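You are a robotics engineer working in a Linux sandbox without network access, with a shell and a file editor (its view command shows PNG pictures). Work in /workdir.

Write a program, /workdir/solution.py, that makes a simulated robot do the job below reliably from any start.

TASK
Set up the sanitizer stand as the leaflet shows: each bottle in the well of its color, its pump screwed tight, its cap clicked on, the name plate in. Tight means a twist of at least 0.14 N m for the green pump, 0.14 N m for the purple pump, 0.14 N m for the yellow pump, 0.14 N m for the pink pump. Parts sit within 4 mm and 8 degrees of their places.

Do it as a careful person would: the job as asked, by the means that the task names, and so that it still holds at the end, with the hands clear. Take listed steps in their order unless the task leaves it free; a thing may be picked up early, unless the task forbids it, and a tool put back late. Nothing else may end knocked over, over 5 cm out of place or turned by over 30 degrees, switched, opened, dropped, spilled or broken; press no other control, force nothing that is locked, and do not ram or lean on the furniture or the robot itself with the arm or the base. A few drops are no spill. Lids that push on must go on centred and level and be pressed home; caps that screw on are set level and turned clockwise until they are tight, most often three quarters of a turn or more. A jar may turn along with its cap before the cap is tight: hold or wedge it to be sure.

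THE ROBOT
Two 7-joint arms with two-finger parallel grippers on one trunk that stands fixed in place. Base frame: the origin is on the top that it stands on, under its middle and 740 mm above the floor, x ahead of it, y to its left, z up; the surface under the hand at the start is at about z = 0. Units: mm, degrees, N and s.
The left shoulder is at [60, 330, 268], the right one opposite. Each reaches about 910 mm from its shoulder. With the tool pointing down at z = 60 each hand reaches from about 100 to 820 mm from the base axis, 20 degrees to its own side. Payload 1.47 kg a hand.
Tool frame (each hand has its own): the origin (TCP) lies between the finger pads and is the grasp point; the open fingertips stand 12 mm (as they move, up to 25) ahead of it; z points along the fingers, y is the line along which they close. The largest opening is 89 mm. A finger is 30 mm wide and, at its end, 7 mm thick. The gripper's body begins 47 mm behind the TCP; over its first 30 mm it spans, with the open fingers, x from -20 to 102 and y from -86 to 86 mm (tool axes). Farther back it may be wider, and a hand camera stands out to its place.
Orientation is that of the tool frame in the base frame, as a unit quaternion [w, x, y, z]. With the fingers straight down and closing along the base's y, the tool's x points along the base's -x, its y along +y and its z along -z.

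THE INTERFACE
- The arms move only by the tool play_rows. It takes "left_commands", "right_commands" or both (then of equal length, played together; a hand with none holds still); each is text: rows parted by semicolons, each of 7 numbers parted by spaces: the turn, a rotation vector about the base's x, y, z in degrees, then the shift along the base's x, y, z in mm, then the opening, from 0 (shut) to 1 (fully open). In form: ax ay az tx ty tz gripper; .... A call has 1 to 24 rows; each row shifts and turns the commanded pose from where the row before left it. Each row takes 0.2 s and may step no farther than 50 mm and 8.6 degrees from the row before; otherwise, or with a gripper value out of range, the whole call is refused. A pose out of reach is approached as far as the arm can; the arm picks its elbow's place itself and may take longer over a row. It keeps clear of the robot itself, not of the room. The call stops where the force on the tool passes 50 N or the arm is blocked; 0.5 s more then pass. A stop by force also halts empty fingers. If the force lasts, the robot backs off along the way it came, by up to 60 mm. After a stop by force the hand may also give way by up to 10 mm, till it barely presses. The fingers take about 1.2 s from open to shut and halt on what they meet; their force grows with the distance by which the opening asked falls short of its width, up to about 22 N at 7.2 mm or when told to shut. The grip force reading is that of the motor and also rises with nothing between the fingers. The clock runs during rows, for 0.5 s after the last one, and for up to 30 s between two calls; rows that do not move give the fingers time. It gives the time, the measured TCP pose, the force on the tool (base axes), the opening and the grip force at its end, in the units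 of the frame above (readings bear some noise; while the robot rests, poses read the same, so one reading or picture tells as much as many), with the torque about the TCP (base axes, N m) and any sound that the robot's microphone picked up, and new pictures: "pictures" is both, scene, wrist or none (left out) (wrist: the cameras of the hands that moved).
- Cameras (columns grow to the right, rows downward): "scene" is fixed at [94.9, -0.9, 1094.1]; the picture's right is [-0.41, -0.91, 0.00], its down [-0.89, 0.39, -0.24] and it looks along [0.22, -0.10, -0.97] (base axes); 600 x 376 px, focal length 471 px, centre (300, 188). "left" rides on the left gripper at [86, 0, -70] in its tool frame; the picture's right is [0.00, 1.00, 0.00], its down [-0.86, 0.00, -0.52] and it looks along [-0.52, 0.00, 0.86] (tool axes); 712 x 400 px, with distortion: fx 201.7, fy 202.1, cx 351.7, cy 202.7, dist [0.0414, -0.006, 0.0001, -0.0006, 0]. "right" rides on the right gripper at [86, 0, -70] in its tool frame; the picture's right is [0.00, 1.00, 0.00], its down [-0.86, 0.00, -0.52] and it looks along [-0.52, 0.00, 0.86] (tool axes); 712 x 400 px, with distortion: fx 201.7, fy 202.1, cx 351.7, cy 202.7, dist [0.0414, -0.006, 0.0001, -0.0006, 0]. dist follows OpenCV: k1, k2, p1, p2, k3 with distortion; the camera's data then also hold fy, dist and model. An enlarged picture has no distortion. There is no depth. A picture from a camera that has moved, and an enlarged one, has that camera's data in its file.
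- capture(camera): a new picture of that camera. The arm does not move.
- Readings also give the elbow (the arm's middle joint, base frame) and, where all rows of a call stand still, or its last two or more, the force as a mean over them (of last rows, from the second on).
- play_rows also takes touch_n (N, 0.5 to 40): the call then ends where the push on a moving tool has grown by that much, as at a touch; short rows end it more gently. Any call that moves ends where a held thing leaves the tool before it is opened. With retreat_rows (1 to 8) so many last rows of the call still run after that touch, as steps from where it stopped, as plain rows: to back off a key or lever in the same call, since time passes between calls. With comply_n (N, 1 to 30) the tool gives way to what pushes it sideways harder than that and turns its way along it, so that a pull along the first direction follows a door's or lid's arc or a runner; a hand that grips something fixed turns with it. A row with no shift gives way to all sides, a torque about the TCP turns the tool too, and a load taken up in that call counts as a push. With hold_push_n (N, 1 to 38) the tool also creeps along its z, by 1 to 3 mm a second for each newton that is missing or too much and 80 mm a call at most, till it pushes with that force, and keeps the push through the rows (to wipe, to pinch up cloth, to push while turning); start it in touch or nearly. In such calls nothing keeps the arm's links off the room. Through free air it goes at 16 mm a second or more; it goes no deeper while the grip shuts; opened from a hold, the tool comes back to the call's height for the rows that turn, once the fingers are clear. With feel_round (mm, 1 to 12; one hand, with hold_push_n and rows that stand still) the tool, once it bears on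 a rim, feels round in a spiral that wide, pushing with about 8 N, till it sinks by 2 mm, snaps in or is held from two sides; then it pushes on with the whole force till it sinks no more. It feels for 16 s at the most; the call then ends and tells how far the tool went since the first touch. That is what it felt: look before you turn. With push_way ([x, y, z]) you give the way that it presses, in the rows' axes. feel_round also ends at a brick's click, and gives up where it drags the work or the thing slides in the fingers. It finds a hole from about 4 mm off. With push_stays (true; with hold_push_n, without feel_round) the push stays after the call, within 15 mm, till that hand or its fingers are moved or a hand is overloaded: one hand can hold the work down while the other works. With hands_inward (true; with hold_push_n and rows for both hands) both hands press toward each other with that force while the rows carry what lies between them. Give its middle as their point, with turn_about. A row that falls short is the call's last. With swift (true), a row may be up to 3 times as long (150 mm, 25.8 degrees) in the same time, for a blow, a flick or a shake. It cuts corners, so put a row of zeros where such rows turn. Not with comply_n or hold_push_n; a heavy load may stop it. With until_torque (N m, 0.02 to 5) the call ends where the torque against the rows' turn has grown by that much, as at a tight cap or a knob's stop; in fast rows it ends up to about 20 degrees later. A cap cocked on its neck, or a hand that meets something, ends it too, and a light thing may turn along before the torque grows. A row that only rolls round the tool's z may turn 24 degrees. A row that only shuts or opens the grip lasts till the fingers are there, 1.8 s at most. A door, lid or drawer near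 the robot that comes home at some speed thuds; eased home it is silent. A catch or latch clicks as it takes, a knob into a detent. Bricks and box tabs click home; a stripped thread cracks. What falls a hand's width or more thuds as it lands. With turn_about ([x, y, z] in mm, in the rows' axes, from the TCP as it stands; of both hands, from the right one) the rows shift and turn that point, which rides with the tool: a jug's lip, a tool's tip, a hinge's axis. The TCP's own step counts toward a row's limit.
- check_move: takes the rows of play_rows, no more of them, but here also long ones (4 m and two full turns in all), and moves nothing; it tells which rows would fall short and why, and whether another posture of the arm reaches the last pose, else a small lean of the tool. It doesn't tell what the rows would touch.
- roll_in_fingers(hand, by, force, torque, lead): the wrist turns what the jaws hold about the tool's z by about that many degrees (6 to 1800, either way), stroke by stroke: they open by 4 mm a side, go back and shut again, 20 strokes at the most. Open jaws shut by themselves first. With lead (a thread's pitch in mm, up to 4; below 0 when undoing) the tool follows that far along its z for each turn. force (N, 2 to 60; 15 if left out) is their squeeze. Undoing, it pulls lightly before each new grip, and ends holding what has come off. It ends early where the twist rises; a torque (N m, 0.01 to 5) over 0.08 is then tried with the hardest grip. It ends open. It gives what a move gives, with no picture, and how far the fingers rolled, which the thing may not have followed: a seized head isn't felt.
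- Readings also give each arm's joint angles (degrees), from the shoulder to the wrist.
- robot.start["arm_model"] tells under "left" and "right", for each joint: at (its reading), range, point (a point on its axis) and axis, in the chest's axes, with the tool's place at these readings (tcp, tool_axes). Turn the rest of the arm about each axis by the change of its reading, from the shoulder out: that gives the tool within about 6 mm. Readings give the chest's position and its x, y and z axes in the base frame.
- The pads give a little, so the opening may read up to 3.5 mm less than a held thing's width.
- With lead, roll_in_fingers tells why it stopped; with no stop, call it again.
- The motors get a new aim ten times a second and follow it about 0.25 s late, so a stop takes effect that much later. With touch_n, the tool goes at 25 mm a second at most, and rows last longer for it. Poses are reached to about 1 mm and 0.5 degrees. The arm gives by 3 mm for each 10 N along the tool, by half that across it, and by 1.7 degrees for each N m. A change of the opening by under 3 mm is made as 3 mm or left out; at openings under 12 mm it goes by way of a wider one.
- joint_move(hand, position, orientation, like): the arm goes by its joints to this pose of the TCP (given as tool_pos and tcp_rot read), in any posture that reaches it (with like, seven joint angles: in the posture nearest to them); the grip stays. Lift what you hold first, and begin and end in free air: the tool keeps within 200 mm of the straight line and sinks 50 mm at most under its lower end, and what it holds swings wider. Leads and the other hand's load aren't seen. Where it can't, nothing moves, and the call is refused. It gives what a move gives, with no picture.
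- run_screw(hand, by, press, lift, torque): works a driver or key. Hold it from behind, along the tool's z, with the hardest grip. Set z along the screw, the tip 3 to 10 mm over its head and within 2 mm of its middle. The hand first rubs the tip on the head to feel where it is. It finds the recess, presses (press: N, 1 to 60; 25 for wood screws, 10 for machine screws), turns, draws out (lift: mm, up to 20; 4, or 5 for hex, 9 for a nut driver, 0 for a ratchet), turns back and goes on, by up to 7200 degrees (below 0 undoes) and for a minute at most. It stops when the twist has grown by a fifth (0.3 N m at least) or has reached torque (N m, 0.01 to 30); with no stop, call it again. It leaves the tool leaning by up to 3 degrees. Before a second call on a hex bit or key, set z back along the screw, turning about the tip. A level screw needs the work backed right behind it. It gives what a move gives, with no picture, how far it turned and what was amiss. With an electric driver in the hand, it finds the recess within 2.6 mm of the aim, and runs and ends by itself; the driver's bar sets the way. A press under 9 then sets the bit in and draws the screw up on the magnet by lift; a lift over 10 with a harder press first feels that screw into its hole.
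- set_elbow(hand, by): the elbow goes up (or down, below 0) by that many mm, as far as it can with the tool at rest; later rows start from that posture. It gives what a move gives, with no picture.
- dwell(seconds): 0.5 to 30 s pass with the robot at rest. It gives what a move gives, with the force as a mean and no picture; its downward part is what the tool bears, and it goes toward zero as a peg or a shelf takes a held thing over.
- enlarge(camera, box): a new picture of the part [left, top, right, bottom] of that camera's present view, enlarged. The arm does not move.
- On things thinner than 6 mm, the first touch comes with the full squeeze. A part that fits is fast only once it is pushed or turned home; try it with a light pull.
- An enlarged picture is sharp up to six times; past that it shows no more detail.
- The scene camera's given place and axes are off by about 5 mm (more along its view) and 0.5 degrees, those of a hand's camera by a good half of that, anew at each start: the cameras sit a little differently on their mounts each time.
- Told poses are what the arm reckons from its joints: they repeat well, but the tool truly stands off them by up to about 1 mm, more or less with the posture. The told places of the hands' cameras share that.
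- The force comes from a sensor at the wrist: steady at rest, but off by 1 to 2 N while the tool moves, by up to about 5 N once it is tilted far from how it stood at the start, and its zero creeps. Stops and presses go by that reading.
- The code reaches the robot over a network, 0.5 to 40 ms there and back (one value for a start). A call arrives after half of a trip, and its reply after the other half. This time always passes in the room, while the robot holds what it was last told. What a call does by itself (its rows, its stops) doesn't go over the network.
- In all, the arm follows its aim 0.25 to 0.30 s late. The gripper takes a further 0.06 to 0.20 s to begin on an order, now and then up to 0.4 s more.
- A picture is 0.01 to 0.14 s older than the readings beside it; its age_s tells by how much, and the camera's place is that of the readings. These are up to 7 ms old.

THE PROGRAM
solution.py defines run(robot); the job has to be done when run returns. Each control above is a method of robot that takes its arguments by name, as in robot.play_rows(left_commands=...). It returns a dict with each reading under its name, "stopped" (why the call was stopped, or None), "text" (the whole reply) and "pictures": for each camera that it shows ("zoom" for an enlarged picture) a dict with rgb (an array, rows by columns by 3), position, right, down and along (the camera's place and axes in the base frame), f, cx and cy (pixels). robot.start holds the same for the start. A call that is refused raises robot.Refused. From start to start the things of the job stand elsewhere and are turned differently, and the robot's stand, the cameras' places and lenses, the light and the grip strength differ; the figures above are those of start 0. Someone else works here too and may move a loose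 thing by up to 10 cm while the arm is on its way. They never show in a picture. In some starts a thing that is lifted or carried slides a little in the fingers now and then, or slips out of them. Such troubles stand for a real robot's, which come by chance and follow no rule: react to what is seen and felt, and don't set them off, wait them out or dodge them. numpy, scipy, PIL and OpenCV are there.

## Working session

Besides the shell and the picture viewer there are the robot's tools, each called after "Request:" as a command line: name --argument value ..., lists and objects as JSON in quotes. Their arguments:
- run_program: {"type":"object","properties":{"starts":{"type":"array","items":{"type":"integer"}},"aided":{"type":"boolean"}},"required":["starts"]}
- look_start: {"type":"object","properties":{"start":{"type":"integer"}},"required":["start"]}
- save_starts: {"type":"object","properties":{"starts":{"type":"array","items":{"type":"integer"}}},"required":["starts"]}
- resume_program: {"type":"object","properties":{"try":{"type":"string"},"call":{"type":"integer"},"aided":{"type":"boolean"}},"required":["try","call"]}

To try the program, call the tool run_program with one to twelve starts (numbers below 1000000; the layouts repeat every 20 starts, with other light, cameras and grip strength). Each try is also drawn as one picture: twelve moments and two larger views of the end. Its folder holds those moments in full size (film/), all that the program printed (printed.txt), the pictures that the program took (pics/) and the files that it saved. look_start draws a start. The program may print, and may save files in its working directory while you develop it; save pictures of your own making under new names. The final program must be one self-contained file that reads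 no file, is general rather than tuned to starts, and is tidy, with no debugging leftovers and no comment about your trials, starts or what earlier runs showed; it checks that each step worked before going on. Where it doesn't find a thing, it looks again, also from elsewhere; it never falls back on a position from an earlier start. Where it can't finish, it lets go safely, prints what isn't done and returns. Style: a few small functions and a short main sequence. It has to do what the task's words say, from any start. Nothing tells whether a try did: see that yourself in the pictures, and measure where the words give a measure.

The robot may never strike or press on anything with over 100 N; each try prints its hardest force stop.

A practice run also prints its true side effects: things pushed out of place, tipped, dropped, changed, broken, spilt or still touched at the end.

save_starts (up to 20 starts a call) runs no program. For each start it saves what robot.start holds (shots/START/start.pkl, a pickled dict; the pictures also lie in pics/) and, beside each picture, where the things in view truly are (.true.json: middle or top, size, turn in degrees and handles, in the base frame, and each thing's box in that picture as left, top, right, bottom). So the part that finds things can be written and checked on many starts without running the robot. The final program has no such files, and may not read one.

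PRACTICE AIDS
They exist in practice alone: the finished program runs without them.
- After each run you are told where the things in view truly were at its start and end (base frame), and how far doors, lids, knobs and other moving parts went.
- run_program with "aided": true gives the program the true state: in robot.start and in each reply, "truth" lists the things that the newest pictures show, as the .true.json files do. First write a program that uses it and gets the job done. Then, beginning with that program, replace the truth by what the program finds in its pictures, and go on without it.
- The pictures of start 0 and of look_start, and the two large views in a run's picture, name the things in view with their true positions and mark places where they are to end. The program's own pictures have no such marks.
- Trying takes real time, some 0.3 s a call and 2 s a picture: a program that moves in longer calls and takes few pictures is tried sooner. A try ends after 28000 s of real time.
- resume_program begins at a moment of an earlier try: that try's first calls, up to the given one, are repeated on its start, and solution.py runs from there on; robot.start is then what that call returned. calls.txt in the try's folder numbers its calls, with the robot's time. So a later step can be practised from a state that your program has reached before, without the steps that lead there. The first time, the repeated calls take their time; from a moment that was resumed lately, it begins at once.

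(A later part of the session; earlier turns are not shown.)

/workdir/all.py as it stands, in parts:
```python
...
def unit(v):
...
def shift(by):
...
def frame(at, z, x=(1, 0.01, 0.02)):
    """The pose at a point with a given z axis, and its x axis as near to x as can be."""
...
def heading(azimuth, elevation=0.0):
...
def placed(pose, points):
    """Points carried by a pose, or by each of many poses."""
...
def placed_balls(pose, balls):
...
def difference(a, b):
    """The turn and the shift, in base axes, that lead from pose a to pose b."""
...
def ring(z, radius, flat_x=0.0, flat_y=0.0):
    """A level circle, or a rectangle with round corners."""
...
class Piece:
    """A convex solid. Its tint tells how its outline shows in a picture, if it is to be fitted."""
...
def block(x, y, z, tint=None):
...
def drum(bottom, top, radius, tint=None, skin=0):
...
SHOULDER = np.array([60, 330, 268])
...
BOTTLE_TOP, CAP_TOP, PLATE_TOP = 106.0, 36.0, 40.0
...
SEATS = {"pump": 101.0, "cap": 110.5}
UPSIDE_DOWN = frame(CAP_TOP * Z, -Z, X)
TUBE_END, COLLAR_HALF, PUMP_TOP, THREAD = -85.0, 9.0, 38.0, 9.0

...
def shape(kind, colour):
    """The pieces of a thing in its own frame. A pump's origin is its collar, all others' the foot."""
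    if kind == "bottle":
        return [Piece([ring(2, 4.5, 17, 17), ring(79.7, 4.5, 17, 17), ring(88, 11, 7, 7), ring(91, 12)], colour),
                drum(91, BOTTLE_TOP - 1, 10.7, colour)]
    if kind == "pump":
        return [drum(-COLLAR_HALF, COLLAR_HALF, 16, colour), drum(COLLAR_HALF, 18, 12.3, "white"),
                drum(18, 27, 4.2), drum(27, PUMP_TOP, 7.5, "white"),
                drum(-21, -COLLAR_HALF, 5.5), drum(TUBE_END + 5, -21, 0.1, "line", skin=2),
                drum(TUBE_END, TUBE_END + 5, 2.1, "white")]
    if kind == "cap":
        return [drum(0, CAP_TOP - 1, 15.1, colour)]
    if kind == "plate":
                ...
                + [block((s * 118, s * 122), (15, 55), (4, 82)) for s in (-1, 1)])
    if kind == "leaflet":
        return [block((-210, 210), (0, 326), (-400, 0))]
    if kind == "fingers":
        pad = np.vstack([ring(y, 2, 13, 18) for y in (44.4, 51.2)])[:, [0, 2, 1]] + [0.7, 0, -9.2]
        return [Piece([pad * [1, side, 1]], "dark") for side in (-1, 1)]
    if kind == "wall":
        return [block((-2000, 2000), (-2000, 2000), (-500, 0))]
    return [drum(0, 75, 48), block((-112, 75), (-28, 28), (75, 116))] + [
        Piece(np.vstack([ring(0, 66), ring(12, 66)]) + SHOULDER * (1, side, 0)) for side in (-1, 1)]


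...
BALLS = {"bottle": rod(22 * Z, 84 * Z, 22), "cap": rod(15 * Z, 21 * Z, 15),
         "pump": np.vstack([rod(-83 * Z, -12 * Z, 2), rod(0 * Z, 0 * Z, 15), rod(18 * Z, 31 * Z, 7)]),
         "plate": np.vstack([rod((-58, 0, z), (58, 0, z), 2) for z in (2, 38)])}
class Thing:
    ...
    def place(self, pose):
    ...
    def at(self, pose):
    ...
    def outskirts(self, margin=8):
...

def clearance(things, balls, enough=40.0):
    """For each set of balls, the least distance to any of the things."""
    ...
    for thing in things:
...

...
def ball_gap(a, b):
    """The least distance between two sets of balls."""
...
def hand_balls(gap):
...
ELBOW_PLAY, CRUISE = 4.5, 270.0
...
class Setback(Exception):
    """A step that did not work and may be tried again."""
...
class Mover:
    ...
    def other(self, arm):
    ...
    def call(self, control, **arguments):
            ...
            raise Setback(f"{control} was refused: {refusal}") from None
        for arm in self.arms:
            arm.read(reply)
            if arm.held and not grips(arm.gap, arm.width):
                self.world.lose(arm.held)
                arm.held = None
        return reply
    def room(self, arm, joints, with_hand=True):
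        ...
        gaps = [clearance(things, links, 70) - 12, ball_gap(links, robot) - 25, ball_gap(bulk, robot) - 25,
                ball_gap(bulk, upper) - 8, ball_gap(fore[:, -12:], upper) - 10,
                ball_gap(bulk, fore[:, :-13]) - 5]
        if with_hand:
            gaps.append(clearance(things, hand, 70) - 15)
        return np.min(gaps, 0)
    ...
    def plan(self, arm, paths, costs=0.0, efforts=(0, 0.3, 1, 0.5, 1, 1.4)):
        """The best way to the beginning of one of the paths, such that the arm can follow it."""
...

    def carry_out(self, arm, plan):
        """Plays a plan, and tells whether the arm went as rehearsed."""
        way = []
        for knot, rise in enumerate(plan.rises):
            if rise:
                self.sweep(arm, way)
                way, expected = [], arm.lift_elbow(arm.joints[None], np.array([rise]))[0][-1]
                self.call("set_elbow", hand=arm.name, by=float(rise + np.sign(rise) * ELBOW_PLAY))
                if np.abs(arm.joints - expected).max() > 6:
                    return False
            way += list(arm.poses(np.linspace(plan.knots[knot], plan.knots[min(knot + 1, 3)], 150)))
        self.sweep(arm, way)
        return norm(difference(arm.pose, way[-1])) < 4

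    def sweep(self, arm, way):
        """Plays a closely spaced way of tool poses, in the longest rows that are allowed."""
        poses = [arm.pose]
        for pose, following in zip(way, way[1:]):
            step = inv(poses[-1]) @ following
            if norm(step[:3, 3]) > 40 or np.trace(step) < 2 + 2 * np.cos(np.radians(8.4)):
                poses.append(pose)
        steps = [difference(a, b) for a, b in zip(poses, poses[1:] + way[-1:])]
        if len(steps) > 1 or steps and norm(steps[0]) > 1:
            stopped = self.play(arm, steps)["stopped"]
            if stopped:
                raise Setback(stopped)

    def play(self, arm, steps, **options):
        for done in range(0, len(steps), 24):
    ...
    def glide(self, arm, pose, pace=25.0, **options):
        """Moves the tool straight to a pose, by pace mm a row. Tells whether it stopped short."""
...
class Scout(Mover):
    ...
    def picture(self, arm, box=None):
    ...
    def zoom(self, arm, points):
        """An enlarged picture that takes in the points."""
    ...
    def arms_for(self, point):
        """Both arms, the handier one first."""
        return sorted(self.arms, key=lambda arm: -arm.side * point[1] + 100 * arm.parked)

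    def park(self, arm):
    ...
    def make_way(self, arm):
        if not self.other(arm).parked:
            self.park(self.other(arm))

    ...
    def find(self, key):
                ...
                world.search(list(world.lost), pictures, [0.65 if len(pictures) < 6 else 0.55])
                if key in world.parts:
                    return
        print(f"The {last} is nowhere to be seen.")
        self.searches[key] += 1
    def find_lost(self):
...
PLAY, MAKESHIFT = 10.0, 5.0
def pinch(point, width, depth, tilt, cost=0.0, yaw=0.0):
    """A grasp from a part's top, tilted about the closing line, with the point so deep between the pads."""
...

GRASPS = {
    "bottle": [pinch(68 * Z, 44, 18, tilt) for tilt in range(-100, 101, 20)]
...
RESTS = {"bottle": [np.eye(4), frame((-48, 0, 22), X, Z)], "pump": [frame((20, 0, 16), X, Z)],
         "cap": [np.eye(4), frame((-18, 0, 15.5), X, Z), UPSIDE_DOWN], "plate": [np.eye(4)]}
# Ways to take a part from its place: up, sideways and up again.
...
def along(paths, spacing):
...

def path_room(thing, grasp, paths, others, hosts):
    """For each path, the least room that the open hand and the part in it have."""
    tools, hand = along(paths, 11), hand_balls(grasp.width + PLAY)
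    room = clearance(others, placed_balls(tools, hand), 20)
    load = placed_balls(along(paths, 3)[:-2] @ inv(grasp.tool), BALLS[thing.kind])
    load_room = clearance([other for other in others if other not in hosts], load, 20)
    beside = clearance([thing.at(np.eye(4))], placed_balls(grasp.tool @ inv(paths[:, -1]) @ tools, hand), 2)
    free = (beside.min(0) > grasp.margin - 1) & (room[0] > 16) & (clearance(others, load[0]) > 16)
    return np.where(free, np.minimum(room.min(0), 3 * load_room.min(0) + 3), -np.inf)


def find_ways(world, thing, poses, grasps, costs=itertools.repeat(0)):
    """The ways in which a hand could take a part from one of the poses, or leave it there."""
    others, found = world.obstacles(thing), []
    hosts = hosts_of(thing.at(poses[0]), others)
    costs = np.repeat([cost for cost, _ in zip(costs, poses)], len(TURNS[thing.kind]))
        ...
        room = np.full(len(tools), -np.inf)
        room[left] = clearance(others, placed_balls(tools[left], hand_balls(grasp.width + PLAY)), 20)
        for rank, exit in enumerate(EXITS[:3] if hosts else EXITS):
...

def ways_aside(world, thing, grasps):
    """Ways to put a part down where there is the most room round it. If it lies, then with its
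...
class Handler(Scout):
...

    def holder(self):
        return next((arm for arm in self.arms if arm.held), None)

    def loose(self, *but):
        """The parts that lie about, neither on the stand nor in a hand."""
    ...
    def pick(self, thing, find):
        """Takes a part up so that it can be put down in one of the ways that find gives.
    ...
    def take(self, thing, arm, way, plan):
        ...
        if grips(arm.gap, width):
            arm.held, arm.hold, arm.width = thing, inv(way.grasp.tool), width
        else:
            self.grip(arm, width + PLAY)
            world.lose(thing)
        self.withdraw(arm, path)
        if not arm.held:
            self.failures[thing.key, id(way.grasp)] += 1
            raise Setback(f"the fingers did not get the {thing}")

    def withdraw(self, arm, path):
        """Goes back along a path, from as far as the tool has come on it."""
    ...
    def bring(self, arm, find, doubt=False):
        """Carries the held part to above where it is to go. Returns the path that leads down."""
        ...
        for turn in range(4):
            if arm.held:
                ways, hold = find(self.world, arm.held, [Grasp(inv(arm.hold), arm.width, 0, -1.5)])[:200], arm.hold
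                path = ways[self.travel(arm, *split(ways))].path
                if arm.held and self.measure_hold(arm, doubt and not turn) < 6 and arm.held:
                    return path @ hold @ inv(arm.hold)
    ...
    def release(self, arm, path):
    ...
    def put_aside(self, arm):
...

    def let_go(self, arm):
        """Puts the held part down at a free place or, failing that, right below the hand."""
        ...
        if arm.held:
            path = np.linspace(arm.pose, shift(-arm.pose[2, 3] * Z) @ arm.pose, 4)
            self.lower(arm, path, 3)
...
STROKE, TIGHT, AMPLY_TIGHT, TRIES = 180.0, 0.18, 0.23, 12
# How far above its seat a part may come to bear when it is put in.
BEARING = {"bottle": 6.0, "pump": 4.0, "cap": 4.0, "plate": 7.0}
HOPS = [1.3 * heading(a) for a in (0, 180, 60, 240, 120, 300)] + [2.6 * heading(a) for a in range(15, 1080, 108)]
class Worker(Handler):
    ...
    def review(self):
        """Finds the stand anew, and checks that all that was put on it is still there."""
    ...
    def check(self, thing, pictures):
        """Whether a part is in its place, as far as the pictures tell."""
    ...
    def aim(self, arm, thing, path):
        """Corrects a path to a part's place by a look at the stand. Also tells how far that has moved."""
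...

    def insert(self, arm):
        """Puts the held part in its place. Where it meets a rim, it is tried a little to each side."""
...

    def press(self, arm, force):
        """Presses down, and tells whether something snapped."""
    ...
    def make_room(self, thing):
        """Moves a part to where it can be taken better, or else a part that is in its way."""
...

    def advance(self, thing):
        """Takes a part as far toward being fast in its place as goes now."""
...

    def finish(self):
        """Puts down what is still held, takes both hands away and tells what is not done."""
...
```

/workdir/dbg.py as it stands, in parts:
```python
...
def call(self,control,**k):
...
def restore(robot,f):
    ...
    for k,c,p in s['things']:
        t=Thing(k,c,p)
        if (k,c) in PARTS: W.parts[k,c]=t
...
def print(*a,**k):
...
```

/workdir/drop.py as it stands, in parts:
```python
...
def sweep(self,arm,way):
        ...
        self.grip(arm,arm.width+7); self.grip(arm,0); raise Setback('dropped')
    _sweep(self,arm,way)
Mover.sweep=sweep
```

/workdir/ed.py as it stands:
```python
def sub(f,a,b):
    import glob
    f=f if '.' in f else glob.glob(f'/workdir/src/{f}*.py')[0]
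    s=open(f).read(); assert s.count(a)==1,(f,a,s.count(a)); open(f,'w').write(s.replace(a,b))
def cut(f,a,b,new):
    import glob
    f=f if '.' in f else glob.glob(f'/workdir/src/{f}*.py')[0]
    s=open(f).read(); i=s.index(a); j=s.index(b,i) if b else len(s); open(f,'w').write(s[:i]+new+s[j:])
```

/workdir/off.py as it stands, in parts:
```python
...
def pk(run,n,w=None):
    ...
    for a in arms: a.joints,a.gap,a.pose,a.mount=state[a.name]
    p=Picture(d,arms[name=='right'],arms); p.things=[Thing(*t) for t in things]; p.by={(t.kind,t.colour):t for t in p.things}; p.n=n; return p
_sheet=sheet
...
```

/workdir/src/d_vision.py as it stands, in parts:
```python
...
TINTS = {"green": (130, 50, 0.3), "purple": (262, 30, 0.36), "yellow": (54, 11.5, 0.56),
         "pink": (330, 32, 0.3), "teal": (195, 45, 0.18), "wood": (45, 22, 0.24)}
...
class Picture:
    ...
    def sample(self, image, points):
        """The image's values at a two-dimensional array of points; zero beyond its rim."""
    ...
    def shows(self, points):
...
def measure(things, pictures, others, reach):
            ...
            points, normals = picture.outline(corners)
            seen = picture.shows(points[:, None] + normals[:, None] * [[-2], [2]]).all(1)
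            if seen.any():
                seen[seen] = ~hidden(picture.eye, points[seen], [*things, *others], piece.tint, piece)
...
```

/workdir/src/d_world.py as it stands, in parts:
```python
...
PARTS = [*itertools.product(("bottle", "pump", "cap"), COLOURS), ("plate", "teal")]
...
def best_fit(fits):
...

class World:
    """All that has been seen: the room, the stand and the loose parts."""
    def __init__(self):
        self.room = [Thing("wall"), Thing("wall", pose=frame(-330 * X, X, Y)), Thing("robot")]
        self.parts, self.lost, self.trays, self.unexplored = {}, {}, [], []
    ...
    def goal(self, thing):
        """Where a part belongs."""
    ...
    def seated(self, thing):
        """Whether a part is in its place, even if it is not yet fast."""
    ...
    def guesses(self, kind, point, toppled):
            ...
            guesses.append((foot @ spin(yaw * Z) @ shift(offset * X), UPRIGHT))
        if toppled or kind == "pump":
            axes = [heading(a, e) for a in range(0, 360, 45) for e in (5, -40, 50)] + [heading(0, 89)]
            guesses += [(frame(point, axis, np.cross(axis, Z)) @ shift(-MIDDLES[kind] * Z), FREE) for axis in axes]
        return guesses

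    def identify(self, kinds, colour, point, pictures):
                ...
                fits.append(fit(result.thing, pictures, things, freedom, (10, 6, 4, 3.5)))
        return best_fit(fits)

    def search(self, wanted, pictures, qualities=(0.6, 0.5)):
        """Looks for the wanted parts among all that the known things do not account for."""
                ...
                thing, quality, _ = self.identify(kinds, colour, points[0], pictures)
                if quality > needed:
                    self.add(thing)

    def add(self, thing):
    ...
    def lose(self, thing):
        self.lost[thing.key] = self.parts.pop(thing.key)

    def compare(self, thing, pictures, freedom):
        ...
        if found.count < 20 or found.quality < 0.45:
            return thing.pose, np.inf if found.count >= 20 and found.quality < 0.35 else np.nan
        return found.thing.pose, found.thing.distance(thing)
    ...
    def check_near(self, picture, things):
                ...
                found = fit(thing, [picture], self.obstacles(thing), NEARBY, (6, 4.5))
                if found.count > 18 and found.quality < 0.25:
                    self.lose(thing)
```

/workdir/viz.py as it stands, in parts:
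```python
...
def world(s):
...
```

View /workdir/v/m.png

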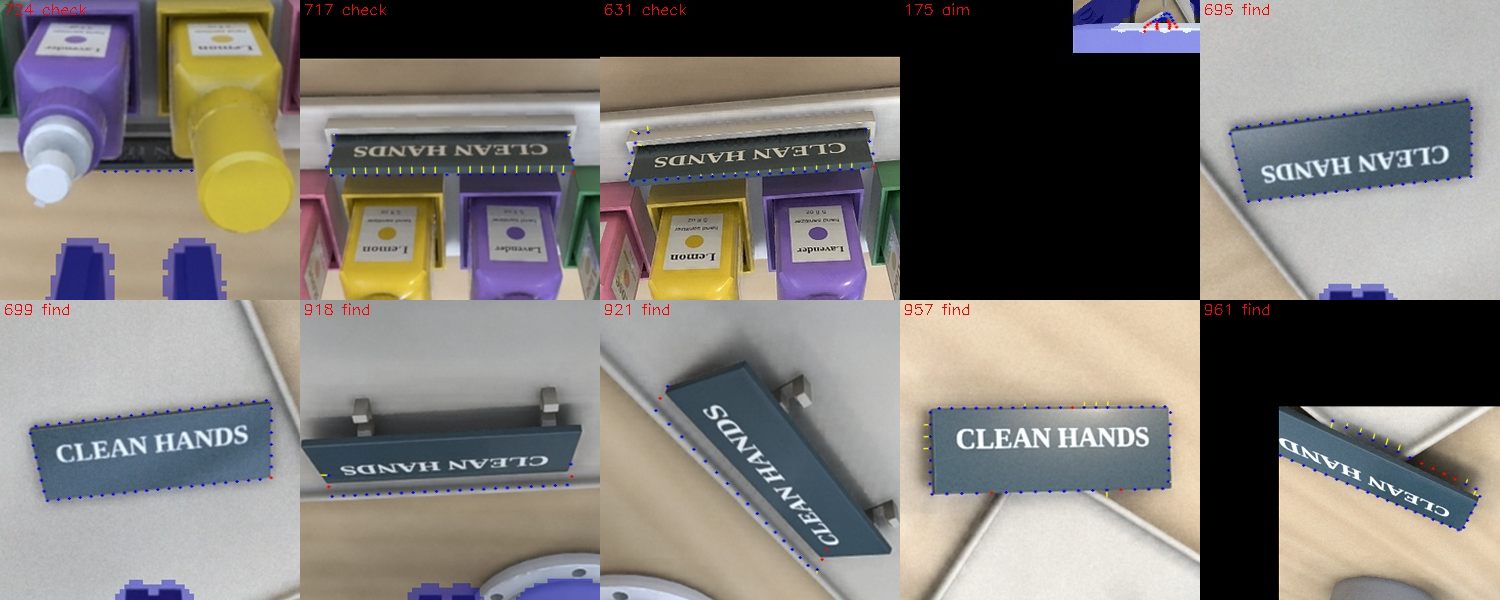

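```bash
cd /workdir && cp -r src /tmp/src_028 && python3 - <<'E'
from ed import sub,cut
W='/workdir/src/d_world.py'; V='/workdir/src/d_vision.py'
# shapes
sub('b','''return [Piece([ring(2, 4.5, 17, 17), ring(79.7, 4.5, 17, 17), ring(88, 11, 7, 7), ring(91, 12)], colour),
                drum(91, BOTTLE_TOP - 1, 10.7, colour)]''','''body = [ring(0, 2, 17, 17), ring(2, 4.5, 17, 17), ring(79.7, 4.5, 17, 17), ring(88, 11, 7, 7), ring(91, 12)]
        return [Piece(body, colour), drum(91, BOTTLE_TOP - 1, 10.7, colour)]''')
sub('b','UPSIDE_DOWN = frame(CAP_TOP * Z, -Z, X)\n','UPSIDE_DOWN = {"cap": frame(CAP_TOP * Z, -Z, X), "plate": frame(PLATE_TOP * Z, -Z, X)}\n')
sub('b','''    return [drum(0, 75, 48), block((-112, 75), (-28, 28), (75, 116))] + [
        Piece(np.vstack([ring(0, 66), ring(12, 66)]) + SHOULDER * (1, side, 0)) for side in (-1, 1)]
''','''    if kind == "mast":
        return [drum(0, 75, 48), block((-112, 75), (-28, 28), (75, 116))]
    return [drum(0, 170, 78)]
''')
sub('b','''def clearance(things''','''# The space round each arm's foot that the robot keeps its hands out of.
PILLARS = [Thing("pillar", pose=shift(SHOULDER * (1, side, 0))) for side in (-1, 1)]


def clearance(things''')
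sub(W,'Thing("robot")','Thing("mast")')
sub('e','ball_gap(bulk, upper) - 8','ball_gap(bulk, upper) - 24')
sub('e','gaps.append(clearance(things, hand, 70) - 15)','gaps += [clearance(things, hand, 70) - 15, clearance(PILLARS, hand, 70)]')
# sweep
cut('e','    def carry_out','    def play(','''    def carry_out(self, arm, plan):
        """Plays a plan for as long as the arm goes as rehearsed, and tells whether it did."""
        way = []
        for knot, rise in enumerate(plan.rises):
            if rise and not (self.sweep(arm, way) and self.lift_elbow(arm, rise)):
                return False
            way = way * (not rise) + list(arm.poses(np.linspace(plan.knots[knot], plan.knots[min(knot + 1, 3)], 150)))
        return self.sweep(arm, way)

    def lift_elbow(self, arm, rise):
        expected = arm.lift_elbow(arm.joints[None], np.array([rise]))[0][-1]
        self.call("set_elbow", hand=arm.name, by=float(rise + np.sign(rise) * ELBOW_PLAY))
        return np.abs(arm.joints - expected).max() < 6

    def sweep(self, arm, way):
        """Plays a closely spaced way of tool poses in the longest rows that are allowed. Tells if it arrived."""
        poses = [arm.pose]
        for pose, following in zip(way, way[1:]):
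            step = inv(poses[-1]) @ following
            if norm(step[:3, 3]) > 40 or np.trace(step) < 2 + 2 * np.cos(np.radians(8.4)):
                poses.append(pose)
        steps = [difference(a, b) for a, b in zip(poses, poses[1:] + way[-1:])]
        if norm(steps) > 1 and (stopped := self.play(arm, steps)["stopped"]):
            raise Setback(stopped)
        return not way or norm(difference(arm.pose, way[-1])) < 4

''')
# vision
sub(V,'''            seen = picture.shows(points[:, None] + normals[:, None] * [[-2], [2]]).all(1)
''','''            sides = points[:, None] + normals[:, None] * [[-2], [2]]
            glaring = (picture.sample(picture.rgb, sides) > 245).all((1, 2)) & (piece.tint not in TINTS)
            seen = picture.shows(sides).all(1) & ~glaring
''')
sub(W,'found.quality < 0.35 else','found.quality < 0.25 else')
sub(W,'found.quality < 0.25:\n                    self.lose','found.quality < 0.2:\n                    self.lose')
sub(W,'''        if toppled or kind == "pump":
            axes = [heading(a, e) for a in range(0, 360, 45) for e in (5, -40, 50)] + [heading(0, 89)]
''','''        if toppled or kind == "pump":
            yaws = range(0, 180, 15) if kind == "plate" else range(0, 360, 45)
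            axes = [heading(yaw, rise) for yaw in yaws for rise in (5, -40, 50)] + [heading(0, 89)]
''')
sub(W,'''        return best_fit(fits)

    def search''','''        return best_fit(result for result in fits if result.thing.outskirts(0)[:, 2].min() > -16)

    def search''')
sub(W,'''                if quality > needed:
                    self.add(thing)
''','''                if quality > needed:
                    self.add(right_way_up(thing, pictures) if colour == "teal" and thing.key in self.lost else thing)
''')
sub(W,'''class World:''','''def right_way_up(plate, pictures):
    """The plate, turned so that its lettering lies in its upper half."""
    lines = placed(plate.pose, [[(x, 0, z) for x in range(-45, 46)] for z in (14, 26)])
    lower, upper = sum(picture.sample(picture.rgb, lines).std(1).sum(1) for picture in pictures)
    return plate if upper > lower else plate.at(plate.pose @ UPSIDE_DOWN["plate"])


class World:''')
sub(W,'self.lost[thing.key] = self.parts.pop(thing.key)','self.lost[thing.key] = self.parts.pop(thing.key, thing)')
# looking
sub('f','''        """Both arms, the handier one first."""
        return sorted(self.arms, key=''','''        """The free arms, the handier one first."""
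        return sorted((arm for arm in self.arms if not arm.held), key=''')
sub('f','''        if not self.other(arm).parked:
''','''        if not (self.other(arm).parked or self.other(arm).held):
''')
sub('f','''                if key in world.parts:
                    return
''','''                if key not in world.parts and len(pictures) == 6 and found.quality > 0.45 and found.count > 40:
                    world.add(found.thing)
                if key in world.parts:
                    return
''')
# grasps
cut('g','GRASPS = {','TURNS = ','''def body_grasps(width, tilts, holds):
    return [pinch(z * Z, width, depth, tilt, cost) for tilt in tilts for z, depth, cost in holds]


ASLANT = [side * tilt for tilt in (30, 45, 65, 90, 115, 135, 150) for side in (-1, 1)]
GRASPS = {
    "bottle": body_grasps(44, range(-120, 121, 20), [(68, 18, 0), (66, 8, 1.5)])
              + [pinch((93 + heading(abs(tilt)) @ (7, 15.5, 0)) * Z, 22, 7, tilt, MAKESHIFT, yaw)
                 for tilt in (0, 20, -20, 40, -40, 60, -60, 90, -90) for yaw in (0, 45)],
    "pump": body_grasps(32, range(-150, 151, 15), [(0, 9, 0), (0, 5, 1.5)]) + body_grasps(16, ASLANT, [(39, 6, MAKESHIFT)])
            + body_grasps(4, ASLANT, [(-42, 6, MAKESHIFT), (-62, 6, MAKESHIFT), (-82, 5, 6), (-50, 3.5, 8)]),
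    "cap": body_grasps(31, range(-180, 180, 15), [(22, 11, 0), (28, 7, 1.5), (17, 3, 1.5)])
           + [turned(pinch(0 * Z, 36, 6, tilt, MAKESHIFT, yaw), frame(18 * Z, X, Y))
              for tilt in (-30, 0, 30) for yaw in (0, 180)],
    "plate": [pinch((x, 0, 33), 4, 7, tilt, abs(x) / 15) for x in range(-44, 45, 22) for tilt in (-20, 0, 20)]
             + [turned(pinch(0 * Z, 40, 1.7, 0, 2 - abs(x) / 22, yaw), frame((x, 0, 20), Y, X), margin=-1)
                for x in (-44, -22, 22, 44) for yaw in (0, 180)]}
''')
sub('g','''def body_grasps''','''def turned(grasp, pose, **changes):
    return grasp._replace(tool=pose @ grasp.tool, **changes)


def body_grasps''')
sub('g','''UPSIDE_DOWN], "plate": [np.eye(4)]}''','''UPSIDE_DOWN["cap"]], "plate": [np.eye(4), frame(2 * Z, X, Y)]}''')
cut('g','def path_room','def find_ways','''def path_room(thing, grasp, paths, others, hosts):
    """For each path, the least room that the open hand and the part in it have. The part may go on
    touching what it touches now."""
    tools, hand = along(paths, 11), hand_balls(grasp.width + PLAY)
    room = clearance(others + PILLARS, placed_balls(tools, hand), 20)
    load = placed_balls(along(paths, 3) @ inv(grasp.tool), BALLS[thing.kind])
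    load_room = clearance([other for other in others if other not in hosts], load, 20)
    load_room = load_room[:-2].min(0) - np.clip(load_room[-1], -3, 0)
    beside = clearance([thing.at(np.eye(4))], placed_balls(grasp.tool @ inv(paths[:, -1]) @ tools, hand), 2)
    beside = beside.min(0) - np.minimum(beside[-1], 0) * (grasp.margin < 0)
    in_the_open = clearance(others, np.hstack([placed_balls(tools[0], hand), load[0]])) > 16
    return np.where(in_the_open & (beside > grasp.margin - 1), np.minimum(room.min(0), 3 * load_room + 3), -np.inf)


''')
sub('g','room[left] = clearance(others, placed','room[left] = clearance(others + PILLARS, placed')
sub('g','''def ways_aside(''','''def ways_to_offer(world, thing, grasps):
    """Ways to hold a part out to the other hand."""
    side = np.copysign(1, thing.middle[1] - world.stand.middle[1])
    return find_ways(world, thing, [frame((380, world.stand.middle[1] + 230 * side, 180), Z - side * Y, X)], grasps)


def ways_aside(''')
# handler
cut('h','    def holder(self):','    def loose(','')
sub('h','''            arm.held, arm.hold, arm.width = thing, inv(way.grasp.tool), width
''','''            arm.held, arm.hold, arm.width = thing, inv(way.grasp.tool), width
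            if (giver := self.other(arm)).held:
                self.release(giver, np.array([giver.pose @ shift(-60 * Z)]))
''')
# job
cut('i','    def insert(self','    def press(','''    def feel_in(self, arm, aimed):
        """Lowers the held part. Where it meets a rim, it is tried a little to each side.
        Returns the last path, and how far above its end the part bears."""
        path, height = aimed, self.lower(arm, aimed)
        for hop in HOPS:
            if arm.held and BEARING[arm.held.kind][0] < height < BEARING[arm.held.kind][1]:
                path = shift(hop) @ aimed
                self.glide(arm, shift(unit(path[2, :3, 3] - path[3, :3, 3]) * (height + 6)) @ path[3], 3)
                height = self.lower(arm, path)
        return path, height

    def insert(self, arm):
        """Puts the held part in its place. A cap that bears on the pump's very top is upside down."""
        thing = arm.held
        for _ in range(3):
            path, surprise = self.aim(arm, thing, self.bring(arm, ways_to_goal, thing.key in self.doubtful))
            if not surprise > 6:
                path, height = self.feel_in(arm, path)
                if not arm.held or -7 < height <= BEARING[thing.kind][0]:
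                    return self.leave(arm, thing, path)
                self.withdraw(arm, path)
                self.doubtful.add(thing.key)
                if thing.kind == "cap" and height > BEARING["cap"][1]:
                    arm.hold = arm.hold @ UPSIDE_DOWN["cap"]
            self.review()
        raise Setback(f"the {thing} does not go in")

    def leave(self, arm, thing, path):
        """Lets go of a part in its place, and sees that it stays there."""
        snapped = arm.held and thing.kind == "cap" and self.press(arm, 20)
        self.release(arm, path)
        thing.place(shift(THREAD * (thing.kind == "pump") * Z) @ self.world.goal(thing))
        self.world.add(thing)
        if not self.check(thing, [self.zoom(arm, thing.outskirts(20))]):
            raise Setback(f"the {thing} is not in its place")
        if snapped:
            self.done.add(thing.key)

''')
sub('i','''# How far above its seat a part may come to bear when it is put in.
BEARING = {"bottle": 6.0, "pump": 4.0, "cap": 4.0, "plate": 7.0}''','''# How far above its seat a part may come to bear once it is in, and when it has met a rim.
BEARING = {"bottle": (6, 30), "pump": (4, 30), "cap": (4, 22), "plate": (7, 20)}''')
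cut('i','    def advance(','    def finish(','''    def fetch(self, thing):
        """Takes a part up for its place. A plate that lies flat has to pass from one hand to the other."""
        arm = self.pick(thing, ways_to_goal)
        if not arm and thing.kind == "plate" and (giver := self.pick(thing, ways_to_offer)):
            self.bring(giver, ways_to_offer)
            if not (arm := self.pick(thing, ways_to_goal)):
                raise Setback("the other hand does not get to the plate")
        return arm

    def advance(self, thing):
        """Makes a part fast in its place. If it cannot be taken, it waits once, and then room is made."""
        if not self.world.seated(thing):
            if not (arm := self.fetch(thing)):
                return self.tries[thing.key] > 1 and self.make_room(thing)
            self.insert(arm)
        if thing.kind in SEATS and thing.key not in self.done:
            (self.screw if thing.kind == "pump" else self.click)(thing)
        return self.done.add(thing.key)

    def fit_all(self, kind):
        """Fits all parts of a kind. One that gives trouble waits until the others have had their turn."""
        beneath = {"pump": "bottle", "cap": "pump"}.get(kind)
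        while keys := [key for key in PARTS if key[0] == kind and key not in self.done and self.tries[key] < TRIES
                       and (not beneath or (beneath, key[1]) in self.done)]:
            key = min(keys, key=self.tries.__getitem__)
            self.tries[key] += 1
            try:
                self.find_lost()
                if key in self.world.parts:
                    self.advance(self.world.parts[key])
            except Setback as setback:
                print(f"Setback: {setback}.")
                self.let_go()

''')
sub('i','''        for arm in self.arms:
            with suppress(Setback):
                if arm.held:
                    self.let_go(arm)
                self.park(arm)''','''        self.let_go()
        for arm in self.arms:
            with suppress(Setback):
                self.park(arm)''')
cut('h','    def let_go(','            path = np.linspace(arm.pose','''    def let_go(self):
        """Puts what is held down at a free place or, failing that, right below the hand."""
        for arm in self.arms:
            with suppress(Setback):
                if arm.held:
                    self.put_aside(arm)
            if not arm.held:
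                continue
''')
sub('h','''            if not arm.held:
                continue
            path = np.linspace(arm.pose, shift(-arm.pose[2, 3] * Z) @ arm.pose, 4)
            self.lower(arm, path, 3)
            self.release(arm, path)''','''            if arm.held:
                path = np.linspace(arm.pose, shift(-arm.pose[2, 3] * Z) @ arm.pose, 4)
                self.lower(arm, path, 3)
                self.release(arm, path)''')
E
sed -i 's/^    _sweep(self,arm,way)$/    return _sweep(self,arm,way)/' drop.py
sed -i "s/        t=Thing(k,c,p)/        t=Thing(k.replace('robot','mast'),c,p)/" dbg.py; sed -i "s/p.things=\[Thing(\*t) for t in things\]/p.things=[Thing(t[0].replace('robot','mast'),*t[1:]) for t in things]/" off.py; sed -n '/^def world/,/^def /p' viz.py
```

```text
def world(s):
    L,lo,hi=pickle.load(open(f'/tmp/world{s}.pkl','rb')); w=World(); w.room=[]; w.low,w.high=lo,hi
    for k,c,p in L:
        t=Thing(k,c,p)
        if (k,c) in PARTS: w.parts[k,c]=t
        else: w.room.append(t)
        if k in('rack','tray'): w.trays.append(t)
        if k in('stand','leaflet'): setattr(w,k,t)
    return w
```

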